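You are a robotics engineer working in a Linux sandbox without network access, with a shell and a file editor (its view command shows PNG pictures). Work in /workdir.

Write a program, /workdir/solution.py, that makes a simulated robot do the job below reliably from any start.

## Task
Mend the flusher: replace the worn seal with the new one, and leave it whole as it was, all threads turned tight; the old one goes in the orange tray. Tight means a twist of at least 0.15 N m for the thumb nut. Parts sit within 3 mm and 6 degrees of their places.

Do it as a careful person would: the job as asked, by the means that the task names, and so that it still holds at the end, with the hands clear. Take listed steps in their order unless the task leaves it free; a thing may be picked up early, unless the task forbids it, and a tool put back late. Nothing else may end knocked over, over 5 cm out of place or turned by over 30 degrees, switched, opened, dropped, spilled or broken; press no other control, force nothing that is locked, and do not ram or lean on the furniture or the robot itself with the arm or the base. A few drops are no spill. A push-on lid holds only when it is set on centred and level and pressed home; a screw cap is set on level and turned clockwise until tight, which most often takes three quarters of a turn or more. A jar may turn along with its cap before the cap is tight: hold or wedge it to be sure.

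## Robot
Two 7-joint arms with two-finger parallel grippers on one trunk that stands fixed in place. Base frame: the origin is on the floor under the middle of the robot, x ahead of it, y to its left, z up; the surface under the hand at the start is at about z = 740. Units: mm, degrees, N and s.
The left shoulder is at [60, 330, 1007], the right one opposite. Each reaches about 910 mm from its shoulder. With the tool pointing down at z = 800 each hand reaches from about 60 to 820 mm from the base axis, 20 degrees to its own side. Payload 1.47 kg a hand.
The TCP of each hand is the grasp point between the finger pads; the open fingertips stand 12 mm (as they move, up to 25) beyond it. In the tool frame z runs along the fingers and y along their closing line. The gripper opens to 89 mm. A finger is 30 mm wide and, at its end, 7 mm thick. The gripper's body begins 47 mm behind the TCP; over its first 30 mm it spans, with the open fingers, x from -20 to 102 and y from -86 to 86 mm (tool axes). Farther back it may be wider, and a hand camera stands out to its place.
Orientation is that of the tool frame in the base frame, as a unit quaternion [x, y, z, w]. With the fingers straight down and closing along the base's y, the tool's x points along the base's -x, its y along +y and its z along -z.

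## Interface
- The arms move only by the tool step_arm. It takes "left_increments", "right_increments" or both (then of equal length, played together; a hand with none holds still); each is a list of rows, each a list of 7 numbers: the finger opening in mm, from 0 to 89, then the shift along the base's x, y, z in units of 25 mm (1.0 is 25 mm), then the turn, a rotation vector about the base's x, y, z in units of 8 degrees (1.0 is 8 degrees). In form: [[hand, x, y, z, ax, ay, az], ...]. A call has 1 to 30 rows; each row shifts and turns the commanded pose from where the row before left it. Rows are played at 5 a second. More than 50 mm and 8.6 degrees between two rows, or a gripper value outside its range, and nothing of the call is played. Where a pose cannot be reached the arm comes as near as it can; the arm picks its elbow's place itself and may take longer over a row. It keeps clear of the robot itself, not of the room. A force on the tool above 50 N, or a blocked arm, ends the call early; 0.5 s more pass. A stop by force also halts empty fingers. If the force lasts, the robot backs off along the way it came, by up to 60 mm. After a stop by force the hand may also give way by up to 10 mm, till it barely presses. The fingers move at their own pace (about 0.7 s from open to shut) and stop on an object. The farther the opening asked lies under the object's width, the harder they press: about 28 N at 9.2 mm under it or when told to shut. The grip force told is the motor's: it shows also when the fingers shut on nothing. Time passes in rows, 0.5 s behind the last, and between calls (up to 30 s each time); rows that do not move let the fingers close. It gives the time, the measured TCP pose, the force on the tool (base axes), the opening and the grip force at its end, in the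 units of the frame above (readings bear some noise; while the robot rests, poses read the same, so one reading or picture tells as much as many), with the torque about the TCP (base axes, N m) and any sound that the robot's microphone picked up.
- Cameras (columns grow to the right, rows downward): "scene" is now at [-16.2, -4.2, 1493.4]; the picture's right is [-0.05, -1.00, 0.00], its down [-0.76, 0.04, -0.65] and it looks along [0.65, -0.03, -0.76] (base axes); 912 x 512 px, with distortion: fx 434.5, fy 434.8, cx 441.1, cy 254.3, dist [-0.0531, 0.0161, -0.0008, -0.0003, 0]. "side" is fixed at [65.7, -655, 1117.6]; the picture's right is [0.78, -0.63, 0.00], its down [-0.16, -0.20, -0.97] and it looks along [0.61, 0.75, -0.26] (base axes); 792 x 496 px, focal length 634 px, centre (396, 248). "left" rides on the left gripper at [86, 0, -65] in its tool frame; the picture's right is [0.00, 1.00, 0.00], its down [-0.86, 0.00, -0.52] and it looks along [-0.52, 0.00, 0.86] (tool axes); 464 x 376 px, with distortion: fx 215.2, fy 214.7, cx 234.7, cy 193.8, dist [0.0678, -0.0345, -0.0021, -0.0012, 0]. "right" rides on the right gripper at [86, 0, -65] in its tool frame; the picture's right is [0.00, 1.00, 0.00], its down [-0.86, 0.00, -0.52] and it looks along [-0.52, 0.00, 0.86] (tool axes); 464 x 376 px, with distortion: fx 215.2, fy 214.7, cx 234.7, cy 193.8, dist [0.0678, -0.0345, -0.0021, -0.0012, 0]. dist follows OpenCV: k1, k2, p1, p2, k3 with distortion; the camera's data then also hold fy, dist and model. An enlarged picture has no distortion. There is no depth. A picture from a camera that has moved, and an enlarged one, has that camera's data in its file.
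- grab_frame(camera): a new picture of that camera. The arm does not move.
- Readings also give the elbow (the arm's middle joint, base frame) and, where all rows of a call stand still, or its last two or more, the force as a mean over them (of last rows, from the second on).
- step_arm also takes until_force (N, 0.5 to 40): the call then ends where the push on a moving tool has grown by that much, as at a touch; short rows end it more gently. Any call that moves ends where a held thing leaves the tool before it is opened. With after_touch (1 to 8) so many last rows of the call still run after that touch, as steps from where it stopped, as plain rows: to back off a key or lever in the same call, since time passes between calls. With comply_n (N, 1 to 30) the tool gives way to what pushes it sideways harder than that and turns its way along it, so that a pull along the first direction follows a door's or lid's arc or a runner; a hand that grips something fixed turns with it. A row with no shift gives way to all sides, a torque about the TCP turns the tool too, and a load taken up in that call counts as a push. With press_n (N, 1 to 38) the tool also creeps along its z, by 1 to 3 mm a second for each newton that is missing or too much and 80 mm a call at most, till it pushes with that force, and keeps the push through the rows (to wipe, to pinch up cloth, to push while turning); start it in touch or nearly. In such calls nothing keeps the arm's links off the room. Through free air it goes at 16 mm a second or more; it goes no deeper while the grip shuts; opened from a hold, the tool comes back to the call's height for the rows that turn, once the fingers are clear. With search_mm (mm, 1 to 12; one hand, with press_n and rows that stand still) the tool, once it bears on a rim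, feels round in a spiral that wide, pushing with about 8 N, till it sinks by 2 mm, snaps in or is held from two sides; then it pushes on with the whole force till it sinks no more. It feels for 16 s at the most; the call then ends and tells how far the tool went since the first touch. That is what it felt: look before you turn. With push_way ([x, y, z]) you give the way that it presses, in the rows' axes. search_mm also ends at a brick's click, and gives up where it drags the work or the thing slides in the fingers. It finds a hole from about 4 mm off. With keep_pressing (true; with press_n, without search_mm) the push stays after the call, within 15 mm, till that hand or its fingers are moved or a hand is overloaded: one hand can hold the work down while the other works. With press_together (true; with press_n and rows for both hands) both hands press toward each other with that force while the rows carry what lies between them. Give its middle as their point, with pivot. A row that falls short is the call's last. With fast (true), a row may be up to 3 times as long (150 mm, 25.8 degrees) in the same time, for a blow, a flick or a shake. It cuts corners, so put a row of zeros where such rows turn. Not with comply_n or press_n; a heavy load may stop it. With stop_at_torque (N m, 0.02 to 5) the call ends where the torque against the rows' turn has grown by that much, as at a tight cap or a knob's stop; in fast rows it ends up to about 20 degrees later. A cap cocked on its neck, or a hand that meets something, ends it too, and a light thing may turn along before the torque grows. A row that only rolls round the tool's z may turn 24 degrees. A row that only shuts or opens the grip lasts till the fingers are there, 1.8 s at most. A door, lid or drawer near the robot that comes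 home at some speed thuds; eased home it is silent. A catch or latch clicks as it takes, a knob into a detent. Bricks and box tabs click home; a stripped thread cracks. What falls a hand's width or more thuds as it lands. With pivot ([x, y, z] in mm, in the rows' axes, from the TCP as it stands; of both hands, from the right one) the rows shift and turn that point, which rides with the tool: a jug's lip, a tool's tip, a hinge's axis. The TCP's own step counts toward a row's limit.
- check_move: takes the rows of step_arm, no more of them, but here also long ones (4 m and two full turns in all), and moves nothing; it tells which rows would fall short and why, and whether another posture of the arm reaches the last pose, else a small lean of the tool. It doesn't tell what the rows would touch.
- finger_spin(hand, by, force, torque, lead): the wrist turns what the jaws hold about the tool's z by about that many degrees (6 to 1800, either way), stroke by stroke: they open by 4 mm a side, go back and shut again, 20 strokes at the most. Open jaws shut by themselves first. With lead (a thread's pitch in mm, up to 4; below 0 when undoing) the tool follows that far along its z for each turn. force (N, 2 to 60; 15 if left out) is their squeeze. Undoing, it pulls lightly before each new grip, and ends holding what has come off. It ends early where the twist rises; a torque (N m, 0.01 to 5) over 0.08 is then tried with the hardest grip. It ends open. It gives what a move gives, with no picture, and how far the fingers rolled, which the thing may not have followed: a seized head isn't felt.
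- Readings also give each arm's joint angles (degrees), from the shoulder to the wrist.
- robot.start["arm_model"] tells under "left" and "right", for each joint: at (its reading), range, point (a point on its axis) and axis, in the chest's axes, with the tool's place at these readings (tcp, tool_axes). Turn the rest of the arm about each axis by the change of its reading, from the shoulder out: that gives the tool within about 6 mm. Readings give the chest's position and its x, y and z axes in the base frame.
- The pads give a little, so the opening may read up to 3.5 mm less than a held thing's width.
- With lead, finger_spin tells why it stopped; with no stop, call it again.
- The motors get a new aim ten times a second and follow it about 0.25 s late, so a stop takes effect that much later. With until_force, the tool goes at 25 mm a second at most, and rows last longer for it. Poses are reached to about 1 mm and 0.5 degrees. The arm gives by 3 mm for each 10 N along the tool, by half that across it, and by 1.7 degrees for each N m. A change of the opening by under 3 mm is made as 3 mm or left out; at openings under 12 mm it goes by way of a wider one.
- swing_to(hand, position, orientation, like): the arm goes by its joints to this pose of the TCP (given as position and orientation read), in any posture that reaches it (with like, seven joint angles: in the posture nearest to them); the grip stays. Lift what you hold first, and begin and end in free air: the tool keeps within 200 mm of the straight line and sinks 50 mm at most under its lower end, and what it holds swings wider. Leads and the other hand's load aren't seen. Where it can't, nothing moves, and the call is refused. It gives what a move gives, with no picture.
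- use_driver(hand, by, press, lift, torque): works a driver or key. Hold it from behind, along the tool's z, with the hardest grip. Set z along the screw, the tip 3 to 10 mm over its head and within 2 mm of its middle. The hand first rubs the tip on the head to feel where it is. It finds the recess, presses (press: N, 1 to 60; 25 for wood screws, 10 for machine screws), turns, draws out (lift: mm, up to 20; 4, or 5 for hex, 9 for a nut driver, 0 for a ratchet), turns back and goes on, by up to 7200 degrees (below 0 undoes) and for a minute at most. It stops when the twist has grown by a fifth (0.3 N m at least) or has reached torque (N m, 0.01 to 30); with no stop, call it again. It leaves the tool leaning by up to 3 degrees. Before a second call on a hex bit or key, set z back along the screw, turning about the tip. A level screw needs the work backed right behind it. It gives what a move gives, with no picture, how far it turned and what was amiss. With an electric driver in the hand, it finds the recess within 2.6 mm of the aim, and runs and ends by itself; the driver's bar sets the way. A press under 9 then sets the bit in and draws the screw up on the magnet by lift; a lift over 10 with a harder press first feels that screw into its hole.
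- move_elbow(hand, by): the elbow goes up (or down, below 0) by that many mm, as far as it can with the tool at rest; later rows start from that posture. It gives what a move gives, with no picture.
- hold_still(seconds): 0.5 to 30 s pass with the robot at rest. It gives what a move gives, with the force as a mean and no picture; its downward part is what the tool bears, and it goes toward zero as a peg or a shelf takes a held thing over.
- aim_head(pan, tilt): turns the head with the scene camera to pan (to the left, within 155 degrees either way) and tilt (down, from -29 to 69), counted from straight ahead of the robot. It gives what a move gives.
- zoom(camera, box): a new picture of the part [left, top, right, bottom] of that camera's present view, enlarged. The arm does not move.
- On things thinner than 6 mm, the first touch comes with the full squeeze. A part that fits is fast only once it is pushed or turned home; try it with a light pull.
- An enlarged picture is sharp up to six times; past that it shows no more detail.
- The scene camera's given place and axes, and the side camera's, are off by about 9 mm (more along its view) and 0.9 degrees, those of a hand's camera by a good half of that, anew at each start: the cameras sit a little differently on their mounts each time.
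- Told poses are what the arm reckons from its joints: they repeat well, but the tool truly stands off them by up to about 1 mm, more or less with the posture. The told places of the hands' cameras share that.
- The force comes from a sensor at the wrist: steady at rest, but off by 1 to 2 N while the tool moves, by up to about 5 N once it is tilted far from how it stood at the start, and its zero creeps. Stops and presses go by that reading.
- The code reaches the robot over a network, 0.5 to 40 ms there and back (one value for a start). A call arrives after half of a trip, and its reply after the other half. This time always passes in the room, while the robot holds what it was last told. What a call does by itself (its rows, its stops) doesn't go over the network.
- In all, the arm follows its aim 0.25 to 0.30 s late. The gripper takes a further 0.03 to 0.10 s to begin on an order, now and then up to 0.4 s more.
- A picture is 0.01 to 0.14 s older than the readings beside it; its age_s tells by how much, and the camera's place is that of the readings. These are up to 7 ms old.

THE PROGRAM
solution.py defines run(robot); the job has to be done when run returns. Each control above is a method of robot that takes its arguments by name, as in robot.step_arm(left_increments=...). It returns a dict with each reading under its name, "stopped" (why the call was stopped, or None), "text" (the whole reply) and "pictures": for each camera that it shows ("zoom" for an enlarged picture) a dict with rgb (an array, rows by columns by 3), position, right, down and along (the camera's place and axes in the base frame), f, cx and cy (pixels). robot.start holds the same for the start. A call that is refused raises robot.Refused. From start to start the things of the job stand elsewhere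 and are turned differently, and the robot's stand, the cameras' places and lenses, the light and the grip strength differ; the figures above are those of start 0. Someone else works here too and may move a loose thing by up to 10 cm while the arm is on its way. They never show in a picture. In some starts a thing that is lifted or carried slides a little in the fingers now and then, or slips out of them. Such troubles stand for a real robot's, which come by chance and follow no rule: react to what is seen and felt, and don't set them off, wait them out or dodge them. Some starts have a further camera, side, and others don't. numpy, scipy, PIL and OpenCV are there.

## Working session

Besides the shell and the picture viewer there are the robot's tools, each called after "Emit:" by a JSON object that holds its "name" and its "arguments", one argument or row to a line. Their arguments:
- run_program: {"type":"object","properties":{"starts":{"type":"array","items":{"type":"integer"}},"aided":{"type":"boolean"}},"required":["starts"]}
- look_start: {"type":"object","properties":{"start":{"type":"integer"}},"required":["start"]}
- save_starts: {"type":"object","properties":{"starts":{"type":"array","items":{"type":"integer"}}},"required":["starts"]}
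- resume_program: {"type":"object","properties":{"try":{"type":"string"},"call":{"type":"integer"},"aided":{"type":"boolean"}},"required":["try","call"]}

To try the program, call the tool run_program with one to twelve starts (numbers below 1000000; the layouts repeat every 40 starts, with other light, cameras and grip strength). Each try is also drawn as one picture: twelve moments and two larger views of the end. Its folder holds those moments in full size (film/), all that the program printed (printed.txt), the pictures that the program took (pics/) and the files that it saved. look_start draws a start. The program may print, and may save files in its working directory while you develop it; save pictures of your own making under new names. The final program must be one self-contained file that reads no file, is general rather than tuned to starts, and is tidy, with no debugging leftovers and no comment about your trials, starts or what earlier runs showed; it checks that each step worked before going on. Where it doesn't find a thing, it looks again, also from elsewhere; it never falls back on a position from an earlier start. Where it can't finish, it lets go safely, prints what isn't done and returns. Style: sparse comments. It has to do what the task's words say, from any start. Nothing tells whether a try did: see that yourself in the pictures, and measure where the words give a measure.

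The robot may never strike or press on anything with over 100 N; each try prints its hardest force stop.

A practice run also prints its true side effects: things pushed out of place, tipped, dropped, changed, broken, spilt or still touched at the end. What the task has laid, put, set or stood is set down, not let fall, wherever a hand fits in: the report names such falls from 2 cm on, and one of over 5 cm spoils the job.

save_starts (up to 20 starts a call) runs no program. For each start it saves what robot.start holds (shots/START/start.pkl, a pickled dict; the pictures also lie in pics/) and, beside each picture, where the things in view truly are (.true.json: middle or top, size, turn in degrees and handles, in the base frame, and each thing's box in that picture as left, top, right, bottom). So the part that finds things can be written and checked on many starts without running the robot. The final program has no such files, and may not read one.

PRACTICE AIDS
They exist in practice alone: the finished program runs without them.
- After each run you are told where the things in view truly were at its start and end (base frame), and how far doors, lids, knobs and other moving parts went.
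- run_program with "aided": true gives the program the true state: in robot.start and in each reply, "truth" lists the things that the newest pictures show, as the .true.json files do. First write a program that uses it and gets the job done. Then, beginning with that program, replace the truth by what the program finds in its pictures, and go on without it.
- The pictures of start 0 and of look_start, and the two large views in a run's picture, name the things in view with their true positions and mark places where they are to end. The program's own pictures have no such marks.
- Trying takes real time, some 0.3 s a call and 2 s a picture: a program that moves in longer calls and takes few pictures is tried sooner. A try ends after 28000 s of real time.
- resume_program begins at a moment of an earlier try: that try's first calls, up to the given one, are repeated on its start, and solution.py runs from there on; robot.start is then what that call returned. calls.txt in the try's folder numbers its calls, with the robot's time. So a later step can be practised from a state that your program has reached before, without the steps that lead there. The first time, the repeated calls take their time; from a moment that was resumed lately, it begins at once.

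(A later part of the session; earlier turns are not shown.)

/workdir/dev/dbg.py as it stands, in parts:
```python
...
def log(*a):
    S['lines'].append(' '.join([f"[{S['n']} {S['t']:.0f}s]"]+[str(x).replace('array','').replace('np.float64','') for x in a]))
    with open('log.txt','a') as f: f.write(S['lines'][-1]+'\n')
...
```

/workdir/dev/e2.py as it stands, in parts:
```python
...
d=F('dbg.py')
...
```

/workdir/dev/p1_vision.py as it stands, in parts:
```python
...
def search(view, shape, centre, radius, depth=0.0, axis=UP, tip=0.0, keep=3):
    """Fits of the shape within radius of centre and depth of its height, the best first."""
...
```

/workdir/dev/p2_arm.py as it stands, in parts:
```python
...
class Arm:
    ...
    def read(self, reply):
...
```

```bash
cd /workdir/runs; python3 - <<'EOF'
import glob,re
for f in sorted(glob.glob('0[2-5]*/log.txt')):
    L=open(f).read().split('\n')
    stopped=any('Traceback' in l for l in L)
    for i,l in enumerate(L):
        if 'left the tool' in l or ("TROUBLE" in l and "in the hand" in l and 'left the tool' not in L[i-1]):
            nxt=[x for x in L[i+1:i+400] if ('  spot' in x and not x.rstrip().endswith(' 0.0')) or '  level' in x][:1]
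            m=re.search(r'\] \[([-\d., ]+)\] [\d.]+ \[',l)
            print(f.split('/')[0],'STOP' if stopped else '',l[:10],m and m.group(1),'|',(nxt or [''])[0][:130])
EOF
```

```text
020_start29  [157 419s] 659.5, -38.2, 895.8 | [159 420s]   spot worn seal 150 1 (0.68, (4.0), ([0., 0., 1.]), 'err [ 0.5 -0.1  4. ]')
023_start40  [23 37s]   621.0, 203.2, 923.4 | [26 40s]   level rod cap 0.55 0.65 [ 0.2 -0.4  1.6] AWAY
023_start47  [218 542s] 510.1, 10.3, 886.9 | [220 543s]   spot lift tube 150 1 (0.62, (0.0), ([0., 0., 1.]), 'err [-0.3  0.1  0. ]')
024_start53  [163 442s] 437.7, 156.5, 950.3 | [165 444s]   spot lift tube 150 1 (0.69, (0.0), ([0., 0., 1.]), 'err [-0.2 -0.8  0. ]')
024_start54  [163 439s] 659.1, -55.9, 887.7 | [165 440s]   spot worn seal 150 1 (0.72, (0.0), ([0., 0., 1.]), 'err [ 0.9 -0.1  0. ] tilt 180')
024_start62  [191 487s] None | [201 502s]   spot new seal 8 1 (0.9, (0.0), ([0., 0., 1.]), 'err [ 1.  -0.6  0. ]')
024_start71  [403 908s] 550.0, 91.5, 797.3 | [405 910s]   spot rod cap 150 25 (0.55, (0.0), ([ 0.9, -0.3,  0. ]), 'err [-0.1 -1.4  0.1] tilt 89')
024_start71  [441 969s] 439.1, 43.6, 887.6 | [443 971s]   spot rod cap 150 1 (0.69, (0.0), ([0., 0., 1.]), 'err [-0.4 -1.2 -0.5]')
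027_start114  [262 610s] 443.2, -388.3, 933.3 | [264 611s]   spot lift tube 150 1 (0.53, (0.0), ([0., 0., 1.]), 'err [-0.4  0.2  0. ]')
027_start114  [365 760s] 511.2, -375.7, 912.8 | [367 761s]   spot thumb nut 150 1 (0.76, (0.0), ([0., 0., 1.]), 'err [-0.7  0.3  0. ]')
036_start96 STOP [477 986s] None | 
036_start96 STOP [480 992s] None | 
036_start96 STOP [483 996s] None | 
046_start96  [400 885s] 644.7, 202.1, 923.0 | [403 887s]   spot rod cap 150 1 (0.55, (0.0), ([0., 0., 1.]), 'err [ 0.2  0.5 -0.5]')
048_start132  [33 53s]   490.3, 168.6, 798.1 | [36 56s]   spot rod cap 150 1 (0.61, (0.0), ([0., 0., 1.]), 'at [456.8 139.8 740. ]')
048_start132  [197 475s] 635.4, -63.3, 906.8 | [205 489s]   spot worn seal 150 1 (0.63, (0.0), ([0., 0., 1.]), 'at [569.3 -73.  740. ]')
048_start136  [28 47s]   596.1, 142.7, 900.2 | [31 49s]   spot rod cap 150 1 (0.59, (0.0), ([0., 0., 1.]), 'at [598.4 141.4 740. ]')
048_start136  [288 601s] None | [300 619s]   spot valve cage 8 1 (0.8, (0.0), ([0., 0., 1.]), 'at [571.6  30.  740. ]')
049_start140  [276 591s] 568.4, 89.2, 926.0 | [279 593s]   spot float 150 12 (0.62, (-0.0), ([-0.9,  0.5, -0. ]), 'at [559.2  54.4 747.7]')
050_start193  [143 381s] None | [146 384s]   spot float 150 1 (0.73, (0.0), ([0., 0., 1.]), 'at [487.7  52.6 740. ]')
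050_start193  [310 664s] 560.5, 109.3, 923.1 | [313 667s]   spot float 150 1 (0.72, (0.0), ([0., 0., 1.]), 'at [522.2 100.4 740. ]')
050_start194 STOP [231 548s] None | [243 566s]   spot worn seal 150 1 (0.7, (0.0), ([0., 0., 1.]), 'at [ 109.8 -107.7  740. ]')
050_start194 STOP [258 595s] None | [269 612s]   spot worn seal 150 1 (0.68, (0.0), ([0., 0., 1.]), 'at [ 109.9 -108.   740. ]')
050_start194 STOP [284 639s] None | [295 656s]   spot worn seal 150 1 (0.69, (0.0), ([0., 0., 1.]), 'at [ 111.6 -108.2  740. ]')
050_start194 STOP [310 683s] None | [321 700s]   spot worn seal 150 1 (0.68, (0.0), ([0., 0., 1.]), 'at [ 112.8 -108.5  740. ]')
050_start194 STOP [336 729s] None | [347 745s]   spot worn seal 150 1 (0.67, (0.0), ([0., 0., 1.]), 'at [ 112.2 -109.1  740. ]')
050_start194 STOP [362 774s] None | 
050_start198  [268 573s] None | [272 576s]   spot lift tube 150 1 (0.61, (0.0), ([0., 0., 1.]), 'at [ 579.7 -371.9  740. ]')
051_start210  [292 646s] 555.6, -395.5, 913.5 | [295 648s]   spot float 150 1 (0.87, (0.0), ([0., 0., 1.]), 'at [ 597.8 -442.8  740. ]')
051_start213  [311 676s] None | [314 678s]   spot valve cage 150 1 (0.83, (0.0), ([0., 0., 1.]), 'at [ 506.1 -401.5  740. ]')
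054_start330 STOP [525 1021s None | 
054_start333 STOP [453 897s] None | 
054_start333 STOP [455 901s] None | 
054_start333 STOP [457 905s] None | 
055_start326  [328 664s] None | [332 667s]   spot lift tube 150 1 (0.62, (0.0), ([0., 0., 1.]), 'err [ 0.5 -0.3  0. ]')
055_start328  [168 420s] 431.2, 209.9, 889.0 | [171 422s]   spot lift tube 150 1 (0.65, (0.0), ([0., 0., 1.]), 'err [-0.5 -0.6  0. ]')
055_start328  [511 946s] 602.5, 221.6, 923.8 | [514 949s]   spot thumb nut 150 1 (0.75, (0.0), ([0., 0., 1.]), 'err [-0.1  0.   0. ]')
055_start333 STOP [143 378s] 492.4, -503.8, 897.5 | [146 380s]   spot float 150 1 (0.77, (0.0), ([0., 0., 1.]), 'err [-0.  -0.5  0. ] tilt 180')
055_start333 STOP [693 1182s 467.7, -529.2, 810.1 | [696 1184s]   spot float 150 1 (0.95, (0.0), ([0., 0., 1.]), 'err [-0.2 -0.5  0. ]')
056_start314  [392 794s] None | [396 798s]   spot float 150 1 (0.72, (0.0), ([0., 0., 1.]), 'err [ 0.7 -0.4  0. ] tilt 180')
056_start318  [233 542s] 668.5, -369.5, 796.6 | [236 545s]   spot float 8 1 (0.82, (0.0), ([ 0.,  0., -1.]), 'err [-0.2  0.2  0. ]')
056_start318  [557 1162s 672.9, -246.8, 888.2 | [560 1164s]   spot rod cap 150 1 (0.5, (0.0), ([0., 0., 1.]), 'err [-0.1 -0.8  0.5] tilt 180')
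056_start318  [574 1191s None | [577 1193s]   spot rod cap 150 1 (0.48, (0.0), ([0., 0., 1.]), 'err [-0.7  0.7  0.5] tilt 180')
056_start318  [592 1236s None | [595 1238s]   spot rod cap 150 1 (0.45, (4.0), ([0., 0., 1.]), 'err [0.9 1.  1.5] tilt 89')
056_start318  [661 1374s 357.1, -585.8, 996.9 | [679 1416s]   spot rod cap 150 25 (0.6, (0.0), ([ 0.6, -0.8,  0. ]), 'err [-0.3 -0.2  0.1] tilt 90')
056_start318  [685 1435s None | [698 1461s]   spot rod cap 8 27 (0.4, (-0.1), ([-0.6,  0.8, -0. ]), 'err [-1.9 -1.  -0.1] tilt 90')
056_start318  [712 1486s None | [750 1564s]   spot rod cap 8 27 (0.52, (-0.0), ([-0.7, -0.7, -0. ]), 'err [-0.4  0.5 -0. ] tilt 90')
056_start318  [719 1514s None | [750 1564s]   spot rod cap 8 27 (0.52, (-0.0), ([-0.7, -0.7, -0. ]), 'err [-0.4  0.5 -0. ] tilt 90')
056_start332  [96 313s]  509.5, 177.4, 884.6 | [99 315s]   spot thumb nut 150 1 (0.78, (0.0), ([0., 0., 1.]), 'err [0.2 1.5 0. ]')
056_start333 STOP [356 731s] 664.9, -264.6, 918.7 | 
```

```bash
cd /workdir/dev; python3 build.py resume 056_start333 356 ''
```

```text
1851 lines
```

Emit:
{"name": "resume_program", "arguments": {
  "try": "056_start333",
  "call": 356,
  "aided": true
}}

```text
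start 333: the program ran to its end; ended at 1111 s after 237 calls; force stops 1, the hardest at 50 N; side effects: none; picture: runs/058_start333/film.png
truly, at the start (base frame, mm): valve seat middle [656.0, -115.0, 813.0], turned 146.0 degrees; new seal middle [699.0, -523.0, 757.0], turned 97.0 degrees; valve cage middle [656.0, -115.0, 816.0], turned 146.0 degrees; thumb nut middle [656.0, -115.0, 864.0], turned 146.0 degrees; rod cap middle [656.0, -115.0, 884.0], turned 146.0 degrees; worn seal middle [656.0, -115.0, 793.0], turned 146.0 degrees; orange tray top [653.0, 106.0, 744.0], turned 81.0 degrees; flusher leaflet middle [447.0, -141.0, 873.0], turned 89.0 degrees
truly, at the end (base frame, mm): valve seat middle [656.0, -115.0, 813.0], turned 146.0 degrees; lift tube middle [656.0, -115.0, 823.0], turned 93.0 degrees; float middle [656.0, -115.0, 826.0], turned 143.0 degrees; valve cage middle [657.0, -115.0, 816.0], turned 147.0 degrees; thumb nut middle [506.0, -446.0, 746.0], turned 58.0 degrees; rod cap middle [649.0, -269.0, 749.0], turned 131.0 degrees; worn seal middle [654.0, 110.0, 747.0], turned 159.0 degrees; orange tray top [653.0, 106.0, 744.0], turned 81.0 degrees
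Trying again: the right arm didn't get where it was sent (fell short).
Trying again: the right arm didn't get where it was sent (stopped in row 7 (right hand): the force on the tool passed its limit at 50 N (the readings are from after the stop); the commanded pose is now the measured one).
Trying again: the thumb nut isn't in the hand.
Trying again: the thumb nut is out of reach.
Trying again: the thumb nut is out of reach.
Trying again: the thumb nut is out of reach.
Stopped: the thumb nut is out of reach.
Not done: the thumb nut isn't in its place.
Not done: the rod cap isn't in its place.
```

```bash
cd /workdir/runs; grep -v "# finger_spin\|  flusher \|  rod \|level \|ends " 058_start333/log.txt | cut -c1-220 | head -70
```

```text
[0 732s] survey right at [ 656.4 -114.6  740. ] at [ 698.5 -523.7  754. ] at [654.4 109.7 744. ] None
[357 732s] STEP [] []
[358 735s]       # step_arm {} | None ['heard: thud'] [655.5, -148.1, 936.0] 88.8 [ 20.  33. -12.  78.  21.  72. -23.]
[358 735s] TROUBLE the right arm didn't get where it was sent (fell short)
[358 735s] STEP [] []
[363 742s]       # swing_to {'hand': 'right'} | None [] [330.0, -449.8, 1131.9] 88.8 [-41. -34.  11. 120.   6.  94.  -8.]
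[367 747s]   spot new seal 150 1 (0.66, (0.0), ([0., 0., 1.]), 'at [ 695.5 -300.6  740. ]')
[367 747s] STEP [] []
[372 758s]   spot new seal 8 14 (0.67, (0.0), ([0., 0., 1.]), 'at [ 695.3 -300.6  740. ]')
[375 766s]   floor -0.2 [-0.1  0.1  0.7]
[377 768s]   grip new seal 44.0 [-0.1 -0.1  2.3]
[378 770s] STEP [] ['new seal']
[385 776s]   hold new seal 0.61 [-0.1  0.4 -0.2] | 0.69 [ 0.4  0.3 -0.7] [-0.1  0.5  0. ]  true at [ 624.3 -126.4  897.6]
[389 784s]    rubs new seal -20.5 [-0.4 -0.3  0.3]
[391 786s]    rubs new seal -20.5 [-0.7 -0.1  0.2]
[393 788s]    rubs new seal -20.4 [-0.4 -0.4  0.1]
[395 790s]    rubs new seal -20.4 [ 0.4 -0.3  0.4]
[397 792s]    rubs new seal -20.4 [-0.2  0.  -0.1]
[398 793s]    on new seal 24.4 [ 0.1  0.  -0.3]
[400 798s] STEP ['new seal'] []
[402 802s]       # move_elbow {'hand': 'right', 'by': 300} | None ['right hand out of reach, approached as far as the arm can: row 1'] [653.9, -119.0, 927.0] 63.5 [-22.  24.  40. 109.  19.  29. -62.]
[405 803s] STEP ['new seal'] []
[410 814s]   spot lift tube 8 1 (0.73, (0.0), ([0., 0., 1.]), 'at [ 731. -330.  740.]')
[413 819s]   grip lift tube 23.5 [ 0.5 -0.1  1.3]
[414 820s] STEP ['new seal'] ['lift tube']
[421 826s]   hold lift tube 0.51 [0.4 0.3 0. ] | 0.56 [ 0.7  0.2 -0.3] [-0.   0.3 -0. ]  true at [ 626.9 -127.1  898.6]
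[426 836s]    on lift tube -0.0 [ 0.2 -0.2  0.1]
[428 841s] STEP ['lift tube'] []
[432 843s] STEP ['lift tube'] []
[438 866s]   spot float 8 14 (0.68, (0.0), ([0., 0., 1.]), 'at [ 470.  -609.3  740. ]')
[441 878s]       # move_elbow {'hand': 'right', 'by': 300} | None ['right hand out of reach, approached as far as the arm can: row 1'] [461.5, -603.2, 831.5] 60.0 [-46.  24.  12. 157.   3. -55.  -6.]
[443 879s]   spot float 8 14 (0.79, (0.0), ([0., 0., 1.]), 'at [ 469.3 -609.   740. ]')
[446 885s]   grip float 43.5 [ 0.5 -0.4  0. ]
[447 886s] STEP ['lift tube'] ['float']
[449 889s]       # step_arm {} | stopped in row 7 (right hand): the force on the tool passed its limit at 50 N (the readings are from after the stop); the commanded pose is now the measured one ['stops so far: 1, the har
[449 889s] TROUBLE the right arm didn't get where it was sent (stopped in row 7 (right hand): the force on the tool passed its limit at 50 N (the readings are from after the stop); the commanded pose is now the measured 
[449 889s] STEP ['lift tube'] ['float']
[451 896s]       # step_arm {'until_force': 7} | None ['stops so far: 1, the hardest at 50 N'] [423.3, -609.8, 807.6] 43.2 [-65.  41.  36.  94. -20.  85.  12.]
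[452 897s]       # step_arm {'until_force': 7} | None ['stops so far: 1, the hardest at 50 N'] [423.0, -600.1, 808.2] 43.2 [-64.  42.  35.  92. -19.  89.  15.]
[453 898s]       # step_arm {} | None ['stops so far: 1, the hardest at 50 N'] [423.0, -600.1, 803.2] 43.2 [-64.  43.  35.  92. -19.  88.  15.]
[454 899s]       # step_arm {'until_force': 4} | None ['stops so far: 1, the hardest at 50 N'] [422.9, -600.2, 785.8] 43.2 [-63.  44.  34.  92. -19.  86.  14.]
[455 902s]       # step_arm {'until_force': 3} | stopped in row 14 (right hand): the force on the tool changed by as much as was asked; the commanded pose now lies on the row's line, as far along as the tool got ['stops 
[455 902s]   down float 0.2 [-0.2  0.   0.4]
[456 903s]       # step_arm {} | None ['stops so far: 1, the hardest at 50 N'] [423.3, -600.2, 773.2] 58.5 [-63.  46.  33.  92. -20.  85.  15.]
[457 905s]       # step_arm {} | None ['stops so far: 1, the hardest at 50 N'] [423.1, -599.8, 835.2] 58.5 [-63.  39.  34.  91. -16.  91.  13.]
[458 906s]       # hold_still {'seconds': 0.5} | None ['stops so far: 1, the hardest at 50 N'] [422.9, -599.6, 835.0] 58.5 [-63.  39.  34.  91. -16.  91.  13.]
[459 906s]   spot float 8 14 (0.65, (0.0), ([-0.8,  0.6,  0. ]), 'err [-0.6 -0.6 -0.2] tilt 90')
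[459 906s] STEP ['lift tube'] []
[460 908s]       # step_arm {} | None ['stops so far: 1, the hardest at 50 N'] [422.8, -599.6, 839.7] 58.5 [-63.  39.  34.  91. -16.  92.  13.]
[461 910s]       # step_arm {} | None ['stops so far: 1, the hardest at 50 N'] [347.5, -695.1, 840.1] 58.5 [-89.   6.  36. 137.  -2.  28. -15.]
[462 913s]       # step_arm {} | None ['stops so far: 1, the hardest at 50 N'] [396.9, -583.7, 840.4] 58.5 [-89.  30.  55. 168.  14. -64. -27.]
[463 914s]       # hold_still {'seconds': 0.5} | None ['stops so far: 1, the hardest at 50 N'] [396.3, -583.5, 839.5] 58.5 [-89.  30.  55. 168.  15. -64. -27.]
[464 914s]   spot float 8 14 (0.71, (-0.0), ([-0.8,  0.6,  0. ]), 'err [-1.2 -0.3 -0.2] tilt 90')
[465 916s]       # step_arm {} | None ['stops so far: 1, the hardest at 50 N'] [394.9, -583.1, 839.5] 58.5 [-88.  31.  55. 168.  15. -65. -27.]
[466 919s]       # step_arm {'until_force': 6} | None ['stops so far: 1, the hardest at 50 N'] [395.7, -583.2, 777.1] 58.5 [-79.  50.  41. 162.   8. -78. -34.]
[467 920s]       # step_arm {} | None ['stops so far: 1, the hardest at 50 N'] [395.7, -583.2, 777.0] 44.0 [-79.  50.  41. 162.   8. -78. -34.]
[467 920s]   grip float 44.0 [ 0.6 -0.3  0.1]
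[468 921s]       # step_arm {} | None ['stops so far: 1, the hardest at 50 N'] [395.0, -583.7, 807.3] 44.0 [-83.  42.  48. 165.  12. -73. -32.]
[468 921s] STEP ['lift tube'] ['float']
[470 923s]       # step_arm {} | None ['stops so far: 1, the hardest at 50 N'] [325.5, -583.9, 807.3] 44.0 [-91.  -3.  31. 166. -53. -15.  32.]
[471 927s]       # step_arm {} | None ['stops so far: 1, the hardest at 50 N'] [482.7, -618.4, 807.7] 43.2 [-14.  54. -32.  70.  21.  98. -13.]
[472 928s]       # step_arm {} | None ['stops so far: 1, the hardest at 50 N'] [482.5, -618.8, 804.1] 43.2 [-14.  54. -32.  71.  21.  97. -13.]
[473 928s]       # hold_still {'seconds': 0.5} | None ['stops so far: 1, the hardest at 50 N'] [482.5, -618.8, 804.2] 43.2 [-14.  54. -32.  71.  21.  97. -13.]
[474 928s]   hold float 0.75 [ 1.3  0.5 -0.2] | 0.81 [1.  0.4 0.1] [ 0.3  0.1 -0.2]  true err [ 0.8 -1.3  0.3]
[475 930s]       # step_arm {} | None ['stops so far: 1, the hardest at 50 N'] [481.3, -617.8, 799.8] 43.2 [-14.  54. -32.  71.  21.  96. -13.]
[476 931s]       # step_arm {'until_force': 4} | None ['stops so far: 1, the hardest at 50 N'] [481.2, -617.8, 782.9] 43.2 [-14.  56. -32.  72.  21.  95. -13.]
[477 934s]       # step_arm {'until_force': 3} | stopped in row 14 (right hand): the force on the tool changed by as much as was asked; the commanded pose now lies on the row's line, as far along as the tool got ['stops 
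[477 934s]   down float -0.3 [ 0.  -0.1  0.3]
[478 935s]       # step_arm {} | None ['stops so far: 1, the hardest at 50 N'] [481.6, -617.7, 769.5] 58.5 [-15.  57. -31.  72.  22.  93. -13.]
[479 937s]       # step_arm {} | None ['stops so far: 1, the hardest at 50 N'] [481.0, -617.0, 831.6] 58.5 [-14.  51. -32.  71.  19. 100. -12.]
```

```bash
cd /workdir; ls; ls dev; ls runs | tail -8; sed -n 440,475p runs/058_start333/trace.txt | cut -c1-300
```

```text
dev
pics
runs
shots
solution.py
start0
__pycache__
bak8
bak9
build.py
cur.py
dbg.py
dry.py
dry_a.txt
dry_b.txt
dry_c.txt
dry_new.txt
e1.py
e2.py
e3.py
e4.py
e5.py
e6.py
e7.py
e8.py
ed.py
ev_blur.py
ev_false.py
ev_hold.py
ev_ring.py
ev_table.py
false.pkl
final_052.py
fitshapes.py
fk.py
hand.pkl
hull.py
layouts.pkl
layouts.py
lib.py
m0.png
m1.png
m302.png
m309.png
m311.png
mk_real.py
mont.py
off.py
p1_vision.py
p2_arm.py
p3_plan.py
p4_job.py
real.pkl
ring.pkl
scores.py
stat.sh
summ.py
t1.py
t10.py
t11.py
t12.py
t13.py
t14.py
t15.py
t16.py
t17.py
t18.py
t19.py
t2.py
t20.py
t21.py
t22.py
t23.py
t24.py
t3.py
t4.py
t5.py
t6.py
t7.py
t8.py
t9.py
und.py
v.png
vt.py
056_start318
056_start329
056_start330
056_start331
056_start332
056_start333
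057_start333
058_start333
```

```bash
cd /workdir/dev; wc -l p*.py; cat p3_plan.py
```

```text
  441 p1_vision.py
  232 p2_arm.py
  241 p3_plan.py
  839 p4_job.py
 1753 total
from p2_arm import *  #D
from dbg import log, err  #D


# ---------------------------------------------------------------- parts and paths

Hold = namedtuple("Hold", "base axis")
ROD = SEAT.height
# the table, a tray, the boss in the spares tray
FLOORS = (TABLE, TABLE + 4, TABLE + 14)
# turns of the hand from facing outward
SWINGS = (0, 20, -20, 40, -40, 65, -65, 90, -90, 120, -120, 150, -150)


def skin(shape, base, axis=UP, gap=8.0):
    """Points all over the shape."""
    points = []
    for d in shape.drums:
        rings = [(d.r, z) for z in np.linspace(d.low, d.high, 2 + int((d.high - d.low) / gap))]
        rings += [(r, z) for r in np.arange(d.r - gap, 0, -gap) for z in (d.low, d.high)]
        for r, z in rings:
            a = np.linspace(0, 2 * np.pi, 4 + int(2 * np.pi * r / gap), endpoint=False)
            points.append(np.column_stack([r * np.cos(a), r * np.sin(a), np.full(len(a), z)]))
    return base + np.vstack(points) @ frame_of(axis).T


def around(points, margin):
    return (points[:, None] + margin * np.array([[1, 0, 0], [-1, 0, 0], [0, 1, 0], [0, -1, 0]])).reshape(-1, 3)


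def tilt_of(axis):
    """How far the tool has to lean for this axis of its frame to point up."""
    return float(np.degrees(np.arctan2(axis[0], -axis[2])))


def low_corner(tilt, opening):
    """The fingertips' lowest point in the tool frame."""
    return np.array([-15 * np.clip(tilt / 20, -1, 1), 0, fingertip(opening)])


def pose_for(hold, base, heading):
    """The tool's pose in which what it holds stands upright at base."""
    axes = tool(heading, tilt_of(hold.axis))
    return Pose(base - axes @ hold.base, axes)


class Part:
    """home: its underside's height in the flusher; entries: heights at which it has to thread onto something.
    The pads meet it at level above its underside, bite from their ends and inset from their middles.
    chamfer: the radius of a chamfer round the hole, if only that tells its underside from its top."""

    def __init__(self, name, shape, colour, home, level, bite, tilts=(0, 10, 22), entries=(), inset=0.0, chamfer=0.0):
        self.name, self.shape, self.colour, self.home, self.chamfer = name, shape, colour, home, chamfer
        self.level, self.bite, self.tilts, self.entries, self.inset = level, bite, tilts, (ROD, *entries), inset
        self.gripped = shape.height - level + bite
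        # the height at which it is off the rod however far it has slid in the fingers
        self.clear = ROD + 6 + self.gripped
        self.width = 2 * max(d.r for d in shape.drums if d.low <= level <= d.high)
        self.base, self.axis, self.last_seen = None, UP, None
        self.rests, self.offset = home, np.zeros(3)
        self.checked, self.fast, self.strayed = True, True, False

    def lose(self, near):
        self.base, self.last_seen, self.strayed = None, near, True

    def middle(self, base, axis):
        return base + self.shape.height / 2 * axis

    def floor(self):
        return skin(self.shape, self.base, self.axis)[:, 2].min()

    def resting(self, spot, axis):
        """Its base when it rests on the spot with its axis that way."""
        base = spot - self.shape.height / 2 * axis
        return base + (spot[2] - skin(self.shape, base, axis)[:, 2].min()) * UP

    def tumbles(self):
        """The ways its axis can point once it has fallen over."""
        ends_alike = self.chamfer or self.shape is SEAL
        slope = (self.shape.drums[-1].r - self.shape.drums[0].r) / (self.shape.height - 4)
        ways = np.radians(np.arange(0, 180 if ends_alike else 360, 15))
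        return [unit([np.cos(a), np.sin(a), slope]) for a in ways] + [-UP] * (not ends_alike)

    def turned_over(self, base, axis):
        return base + self.shape.height * axis, -axis

    def tell_ends(self, view, presumed):
        """Points its axis by the chamfer, or else as presumed; tells whether it is clear which end is which."""
        if not self.chamfer:
            return True
        top = at(self.base, self.floor() + self.shape.height)
        clear = abs(self.axis[2]) > 0.9 and unit(view.eye - top)[2] > 0.7 and view.scale(top) > 4.5
        log("  ends", self.name, clear, round(unit(view.eye - top)[2], 2), round(view.scale(top), 1), round(ring_in(view, top, self.chamfer), 2), err(self.name, self.base))  #D
        if clear:
            presumed = -UP if ring_in(view, top, self.chamfer) > 0.31 else UP
        if self.axis @ presumed < -0.5:
            self.base, self.axis = self.turned_over(self.base, self.axis)
        return clear

    def shows(self, view, shape, base, axis):
        """Whether the picture has its colour there."""
        frame = frame_of(axis)
        points = skin(shape, base, axis, 3.0)
        points = points[~shape.hides((points - base) @ frame, (view.eye - base) @ frame) & ~view.behind_hand(points)]
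        points = points[view.inside(view.project(points))]
        return len(points) > 10 and coloured(view.colour_at(points), self.colour, 0.2).mean() > 0.3

    def holds(self, on_floor=False):
        """The ways to hold it upright. Only a seal that isn't on a floor has room for the fingertips below it."""
        holds = []
        for tilt in (38, 46, 0) if on_floor and self.shape is SEAL else self.tilts:
            axis = np.array([np.sin(np.radians(tilt)), 0, -np.cos(np.radians(tilt))])
            corner = low_corner(tilt, self.width)
            base = np.array([self.inset, 0, corner[2] - self.bite]) - self.level * axis
            if self.shape is not SEAL:
                base -= max(2 - (corner - base) @ axis, 0) * axis
            elif on_floor:
                base = corner - 1.2 * axis
            holds.append(Hold(base, axis))
        return holds

    def held_at(self, pose, base, axis):
        """The hold that fingers at this pose get; they draw the part to their middle. A seal goes either way up."""
        if self.shape is SEAL and axis @ pose.axes @ [0.2, 0, -1] < 0:
            base, axis = self.turned_over(base, axis)
        return Hold((base - pose.place) @ pose.axes * [1, 0, 1], unit(axis @ pose.axes * [1, 0, 1]))

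    def stance(self, hold):
        """The hold by which to put it down, and how far it is from upright then: the hand leans only so far."""
        quarter = next(q for q in (0, 90, -90, 180) if -42 < tilt_of(turn([0, q, 0]) @ hold.axis) < 67)
        up, middle = turn([0, quarter, 0]) @ hold.axis, self.middle(*hold)
        return Hold(middle + ((skin(self.shape, *hold) - middle) @ up).min() * up, up), abs(quarter)

    def put(self, pose, hold, floor):
        """Notes how it rests once it is let go from that pose."""
        base, axis = pose.place + pose.axes @ hold.base, pose.axes @ hold.axis
        self.axis = axis if lean(axis) > 20 else UP
        self.base = self.resting(at(self.middle(base, axis), floor), self.axis)

    def askew_after(self, grasp):
        return self.stance(self.held_at(grasp, self.base, self.axis))[1]

    def righting_grasps(self, outward):
        """Poses in which to take it once it has fallen over, first those from which it can be stood up."""
        lying = abs(self.axis[2]) < 0.7
        point = self.base + self.axis * (self.level if lying else min(self.shape.height / 2, 15))
        along = np.degrees(np.arctan2(self.axis[1], self.axis[0])) - outward
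        swings = sorted(((along + 180) % 360 - 180, along % 360 - 180), key=abs)
        poses = []
        for tilt in (55, -35, 60, -39, 0, 20, -20, 38):
            upright = abs(tilt) < 25
            for swing in swings if lying else SWINGS if upright else [0]:
                if abs(swing) < (160 if upright else 125):
                    axes = tool(outward + swing, tilt)
                    tip = at(point, max(point[2] - (20 if self.shape is SEAL else 10), self.floor() + 2))
                    place = tip - axes @ low_corner(tilt, self.width)
                    foot, up = self.stance(self.held_at(Pose(place, axes), self.base, self.axis))[0]
                    # the fingertips mustn't stand out so far that it falls when it is put down
                    fall = (foot - low_corner(tilt_of(up), self.width)) @ up
                    poses.append(Pose(place + max(fall - 6, 0) * (axes @ up), axes))
        return sorted(poses, key=self.askew_after)


class Room:
    """What an arm has to keep clear of, as points."""

    def __init__(self, arm, points, opening, laden):
        self.arm, self.tree = arm, cKDTree(np.vstack(points))
        self.opening = opening or (arm.width if arm.part else arm.opening)
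        self.load = skin(arm.part.shape, *arm.hold, gap=10.0) if laden else np.zeros((0, 3))

    def clearance(self, pose, floor=False):
        if self.arm.skeleton(pose)[2] < 7:
            return -100.0
        balls = self.arm.balls(pose, self.opening)
        centres = np.vstack([balls[:, :3], pose.place + self.load @ pose.axes.T])
        radii = np.append(balls[:, 3], np.full(len(self.load), 2.0))
        gaps = self.tree.query(centres, distance_upper_bound=radii.max() + 40)[0] - radii
        heights = (centres[:, 2] - TABLE - np.minimum(radii, 60))[floor | (radii > 12)]
        return float(min(gaps.min(), heights.min() * (1 if floor else 2), 40))

    def headroom(self, pose):
        """The least clearance on the way straight up from a pose."""
        return min(self.clearance(raised(pose, z)) for z in np.linspace(60, 150, 4))

    def choose(self, holds, base, rises):
        """The hold and pose for a part at base that leave most room on the way up, facing outward if they can."""
        best = (0.0, None, None)
        for swing in SWINGS:
            for hold in holds:
                pose = pose_for(hold, base, self.arm.heading(base) + swing)
                room = min(self.clearance(raised(pose, z)) for z in np.linspace(*rises, 5))
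                merit = min(room, 14) - abs(swing) / 40
                if room > 1 and (best[1] is None or merit > best[0]):
                    best = (merit, hold, pose)
            if best[0] >= 14 - abs(swing) / 40:
                break
        return best[1:]

    def path(self, start, end):
        """The shortest of some simple paths that keeps clear, as its corners, or None."""
        a, b = start.place, end.place
        across = unit(np.cross(b - a, UP))
        routes = [[]]
        for z in max(a[2], b[2]) + np.array([0, 20, 50, 90, 140, 200, 270, 340]):
            routes += [[at(a, z)], [at(b, z)], [at(a, z), at(b, z)]]
            routes += [[at(a + share * (b - a) + side * across, z)]
                       for share in (0.25, 0.5, 0.75) for side in (0, 90, -90, 180, -180)]
            routes += [[at(a, min(z, a[2] + 90)), at((a + b) / 2 + side * across, z), at(b, min(z, b[2] + 90))]
                       for side in (0, 120, -120)]
            for way in around(np.zeros((1, 3)), 70):
                routes += [[a + way, at(a + way, z), at(b, z)], [at(a, z), at(b + way, z), b + way]]
        ends = self.clearance(start, True), self.clearance(end, True)
        best = (-12.0, None)

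        def cost(route):
            legs = np.diff([a, *route, b], axis=0)
            slanting = np.minimum(np.linalg.norm(legs[:, :2], axis=1), np.abs(legs[:, 2]))
            return np.linalg.norm(legs, axis=1).sum() + np.maximum(slanting - 25, 0).sum()

        for route in sorted(routes, key=cost):
            corners = np.array([a, *route, b])
            legs = np.linalg.norm(np.diff(corners, axis=0), axis=1)
            shares = np.cumsum(np.linalg.norm(np.diff(corners[:, :2], axis=0), axis=1) + 1e-3)
            poses = [start] + [Pose(p, between(start, end, s / shares[-1]).axes) for p, s in zip(corners[1:], shares)]
            worst = np.inf
            for i, leg in enumerate(legs):
                for share in np.linspace(0, 1, 2 + int(max(leg / 14, angle(*poses[i:i + 2]) / 8)))[1:]:
                    gone = legs[:i].sum() + share * leg
                    wanted = min(20, *(c + 0.3 * max(s - 30, 0) for c, s in zip(ends, (gone, legs.sum() - gone))))
                    worst = min(worst, self.clearance(between(*poses[i:i + 2], share), True) - max(wanted, -20) + 2)
                    if worst <= best[0]:
                        break
                if worst <= best[0]:
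                    break
            if worst > best[0]:
                best = (worst, [p for p, before in zip(poses[1:], poses)
                                if np.linalg.norm(p.place - before.place) > 0.05 or angle(p, before) > 0.05])
            if worst >= 0:
                break
        return best[1]
```

```bash
cd /workdir/dev; cat p2_arm.py
```

```text
from p1_vision import *  #D


# ---------------------------------------------------------------- arms

class Trouble(Exception):
    """A step didn't work; it can be tried again."""


class Lost(Trouble):
    """A part isn't where it was thought to be."""


Pose = namedtuple("Pose", "place axes")


def tool(heading, tilt=0.0):
    """Fingers down and leaning by tilt towards the heading, on which side the camera is."""
    return turn(heading * UP) @ np.diag([1.0, -1.0, -1.0]) @ turn([0, tilt, 0])


def heading_of(pose):
    return float(np.degrees(np.arctan2(pose.axes[0, 1], -pose.axes[1, 1])))


def raised(pose, z):
    return Pose(pose.place + z * UP, pose.axes)


def between(a, b, share):
    return Pose(a.place + share * (b.place - a.place), turn(share * rotvec(b.axes @ a.axes.T)) @ a.axes)


def angle(a, b):
    return float(np.linalg.norm(rotvec(b.axes @ a.axes.T)))


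def hand_balls(opening):
    """The hand as balls (x, y, z, radius) in the tool frame."""
    tip, half = fingertip(opening), opening / 2
    balls = [(0, 0, -71, 24), (0, 0, -160, 48), (0, 0, -220, 52), (85, 0, -80, 25), (55, 0, -115, 22),
             (-45, 0, -115, 26)]
    for s in (1, -1):
        for back, r in ((4, 4), (13, 5), (25, 7), (42, 10)):
            balls += [(x, s * (half + r), tip - back, r) for x in (r - 15, 0, 15 - r)]
        balls += [(0, s * (half + 20), tip - 65, 21), (0, s * 35, -71, 24), (0, s * 25, -110, 42)]
    return np.array(balls, float)


def enlarged(robot, camera, view, points):
    """A picture of that part of the view which holds the points."""
    pixels = np.clip(view.project(points), 0, view.size)
    low, high = pixels.min(0), pixels.max(0)
    half = np.clip(((high - low) / view.size).max(), 1 / 6, 1) * view.size / 2
    middle = np.clip((low + high) / 2, half, view.size - half)
    box = [int(round(n)) for n in (*(middle - half), *(middle + half))]
    return robot.zoom(camera=camera, box=box)["pictures"]["zoom"]


class Arm:
    def __init__(self, robot, side):
        self.robot, self.side = robot, side
        model = robot.start["arm_model"][side]
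        joints = np.array(model["point"])
        self.shoulder = robot.start["chest position"] + joints[1] @ np.array(robot.start["chest axes"])
        self.upper, self.fore = np.linalg.norm(joints[[3, 5]] - joints[[1, 3]], axis=1)
        hand = model["tcp"] - joints[5]
        self.drop, self.jut = abs(hand @ model["axis"][6]), np.linalg.norm(np.cross(hand, model["axis"][6]))
        self.swivel = round(model["axis"][0][2])
        self.read(robot.start)
        self.aim, self.opening = self.told, min(self.width, 89.0)
        self.lens = View(robot.start["pictures"][side])
        place, axes = self.told
        self.lens_pose = Pose((self.lens.told - place) @ axes, axes.T @ self.lens.told_axes)
        self.mount = np.zeros(6)
        self.calibrated = self.fell_short = False
        self.part = None
        self.hold = None

    def read(self, reply):
        side = self.side
        self.told = Pose(np.array(reply[side + "_position"], float),
                         Rotation.from_quat(reply[side + "_orientation"]).as_matrix())
        self.force = np.array(reply[side + "_ft_force"], float)
        self.torque = np.array(reply[side + "_wrist_torque"], float)
        self.width = reply[side + "_gripper_width"]
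        self.elbow = np.array(reply[side + "_elbow"], float)
        self.joints = np.array(reply[side + "_joint angles"], float)
        self.stopped = reply.get("stopped") or ""
        self.text, self.settled = reply["text"], False

    def heading(self, point):
        return float(np.degrees(np.arctan2(*(point - self.shoulder)[1::-1])))

    def skeleton(self, pose):
        """Elbow and wrist with the elbow up, and how much reach is to spare."""
        along = pose.axes[:, 2]
        flange = pose.place - self.drop * along
        wrist = flange - self.jut * unit(np.cross(along, np.cross(at(flange - self.shoulder, 0), -UP)))
        length = np.linalg.norm(wrist - self.shoulder)
        way = (wrist - self.shoulder) / length
        out = (self.upper ** 2 - self.fore ** 2 + length ** 2) / (2 * length)
        elbow = self.shoulder + out * way + np.sqrt(max(self.upper ** 2 - out ** 2, 0)) * unit(UP - way[2] * way)
        return elbow, wrist, min(self.upper + self.fore - length, apart(wrist, self.shoulder) - 130)

    def balls(self, pose, opening):
        """Hand and forearm. With the two nearly in line, the wrist may stand on any side of the hand."""
        elbow, wrist, _ = self.skeleton(pose)
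        hand = hand_balls(opening)
        hand[:, :3] = pose.place + hand[:, :3] @ pose.axes.T
        flange, bend = pose.place - self.drop * pose.axes[:, 2], np.cross(unit(wrist - elbow), pose.axes[:, 2])
        centres = [*np.linspace(elbow, wrist, 9), wrist + 45 * unit(bend), wrist - 45 * unit(bend), flange]
        radii = [60] * 11 + [np.interp(np.linalg.norm(bend), [0.55, 0.75], [self.jut + 95, 50])]
        return np.vstack([hand, np.column_stack([centres, radii])])

    def row(self, start, end, count=1):
        shift, spin = end.place - start.place, rotvec(end.axes @ start.axes.T)
        return [float(n) for n in (self.opening, *(shift / count / 25), *(spin / count / 8))]

    def can_follow(self, path):
        """Whether there is a path, and the joints allow it from the present posture."""
        if not path:
            return path is not None
        rows = [self.row(a, b) for a, b in zip([self.aim, *path], path)]
        return "fall short" not in self.robot.check_move(**{self.side + "_increments": rows})["text"]

    def play(self, goal, step, **options):
        """A straight move of the aim, in rows of step mm; tells whether it ran to its end."""
        while True:
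            shift, spin = goal.place - self.aim.place, rotvec(goal.axes @ self.aim.axes.T)
            count = int(max(1, np.ceil(np.linalg.norm(shift) / step - 1e-6), np.ceil(np.linalg.norm(spin) / 8)))
            rows = [self.row(self.aim, goal, count)] * min(count, 30)
            self.read(self.robot.step_arm(**{self.side + "_increments": rows}, **options))
            due = between(self.aim, goal, min(30 / count, 1))
            if not self.stopped and (np.linalg.norm(self.told.place - due.place) > 7 or angle(self.told, due) > 4):
                self.stopped, self.fell_short = "fell short", True
            if self.stopped or count <= 30:
                break
            self.aim = self.told
        on_line = self.aim.place + unit(shift) * ((self.told.place - self.aim.place) @ unit(shift))
        if not self.stopped:
            self.aim = goal
        elif np.linalg.norm(on_line - self.told.place) < 2 and np.linalg.norm(spin) < 1:
            self.aim = Pose(on_line, goal.axes)
        else:
            self.aim = self.told
        self.check_hold()
        return not self.stopped

    def held(self):
        """Where the held part's base and axis are."""
        return self.told.place + self.told.axes @ self.hold.base, self.told.axes @ self.hold.axis

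    def check_hold(self):
        if self.part and self.width < self.part.width - 8:
            part, self.part = self.part, None
            part.lose(self.held()[0])
            raise Lost(f"the {part.name} isn't in the hand")

    def correct_aim(self):
        """In free air a small gap between aim and reading is mostly noise, a large one isn't."""
        large = np.linalg.norm(self.told.place - self.aim.place) > 1.5 or angle(self.told, self.aim) > 1
        self.aim = between(self.aim, self.told, 1.0 if large else 0.25)

    def move(self, goal, step=40.0):
        """A move through free air."""
        if self.skeleton(goal)[2] < 2 < self.skeleton(self.aim)[2]:
            raise Trouble(f"the {self.side} arm doesn't reach")
        if not self.play(goal, step):
            raise Trouble(f"the {self.side} arm didn't get where it was sent ({self.stopped})")
        self.correct_aim()

    def feel(self, goal, force=4.0, step=5.0):
        """A slow move that ends at a touch; tells whether it got through untouched."""
        return self.play(goal, step, until_force=force)

    def touch(self, goal, force, step=1.2):
        """Tells whether the hand met something on the way; the end of its reach doesn't count."""
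        return not self.feel(goal, force, step) and self.stopped != "fell short"

    def grip(self, opening):
        self.opening = float(np.clip(opening, 0, 89))
        self.play(self.aim, 1.0)

    def let_go(self, opening):
        self.part = None
        self.grip(opening)

    def settle(self):
        """The hand still creeps when a move ends."""
        if not self.settled:
            self.read(self.robot.hold_still(seconds=0.5))
            self.settled = True
            self.correct_aim()
            self.check_hold()

    def spin(self, **options):
        self.read(self.robot.finger_spin(hand=self.side, **options))
        self.aim, self.opening = self.told, min(self.width, 89.0)

    def twisted(self):
        return abs(self.joints[2]) > 95 or abs(self.joints[4]) > 110

    def easy_posture(self, goal):
        """The elbow up and the wrist in the middle of its range."""
        return [self.swivel * self.heading(goal.place), -20.0, 0.0, 100.0, 0.0, 90.0, 0.0]

    def swing(self, goal):
        self.read(self.robot.swing_to(hand=self.side, position=goal.place.tolist(), like=self.easy_posture(goal),
                                      orientation=Rotation.from_matrix(goal.axes).as_quat().tolist()))
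        self.aim, self.fell_short = self.told, False

    def lift_elbow(self):
        if self.skeleton(self.told)[0][2] - self.elbow[2] > 25:
            self.read(self.robot.move_elbow(hand=self.side, by=300))
            self.aim = self.told

    def look(self, points=None):
        """A view from the hand's camera, enlarged to the points if some are given."""
        self.settle()
        if points is None:
            picture = self.robot.grab_frame(camera=self.side)["pictures"][self.side]
        else:
            self.lens.told = self.told.place + self.told.axes @ self.lens_pose.place
            self.lens.told_axes = self.told.axes @ self.lens_pose.axes
            self.lens.set_mount(self.mount)
            picture = enlarged(self.robot, self.side, self.lens, points)
        view = View(picture, self.mount)
        view.fingers = (*self.told, self.width)
        if self.part:
            view.load = (self.part.shape, *self.held())
        return view
```

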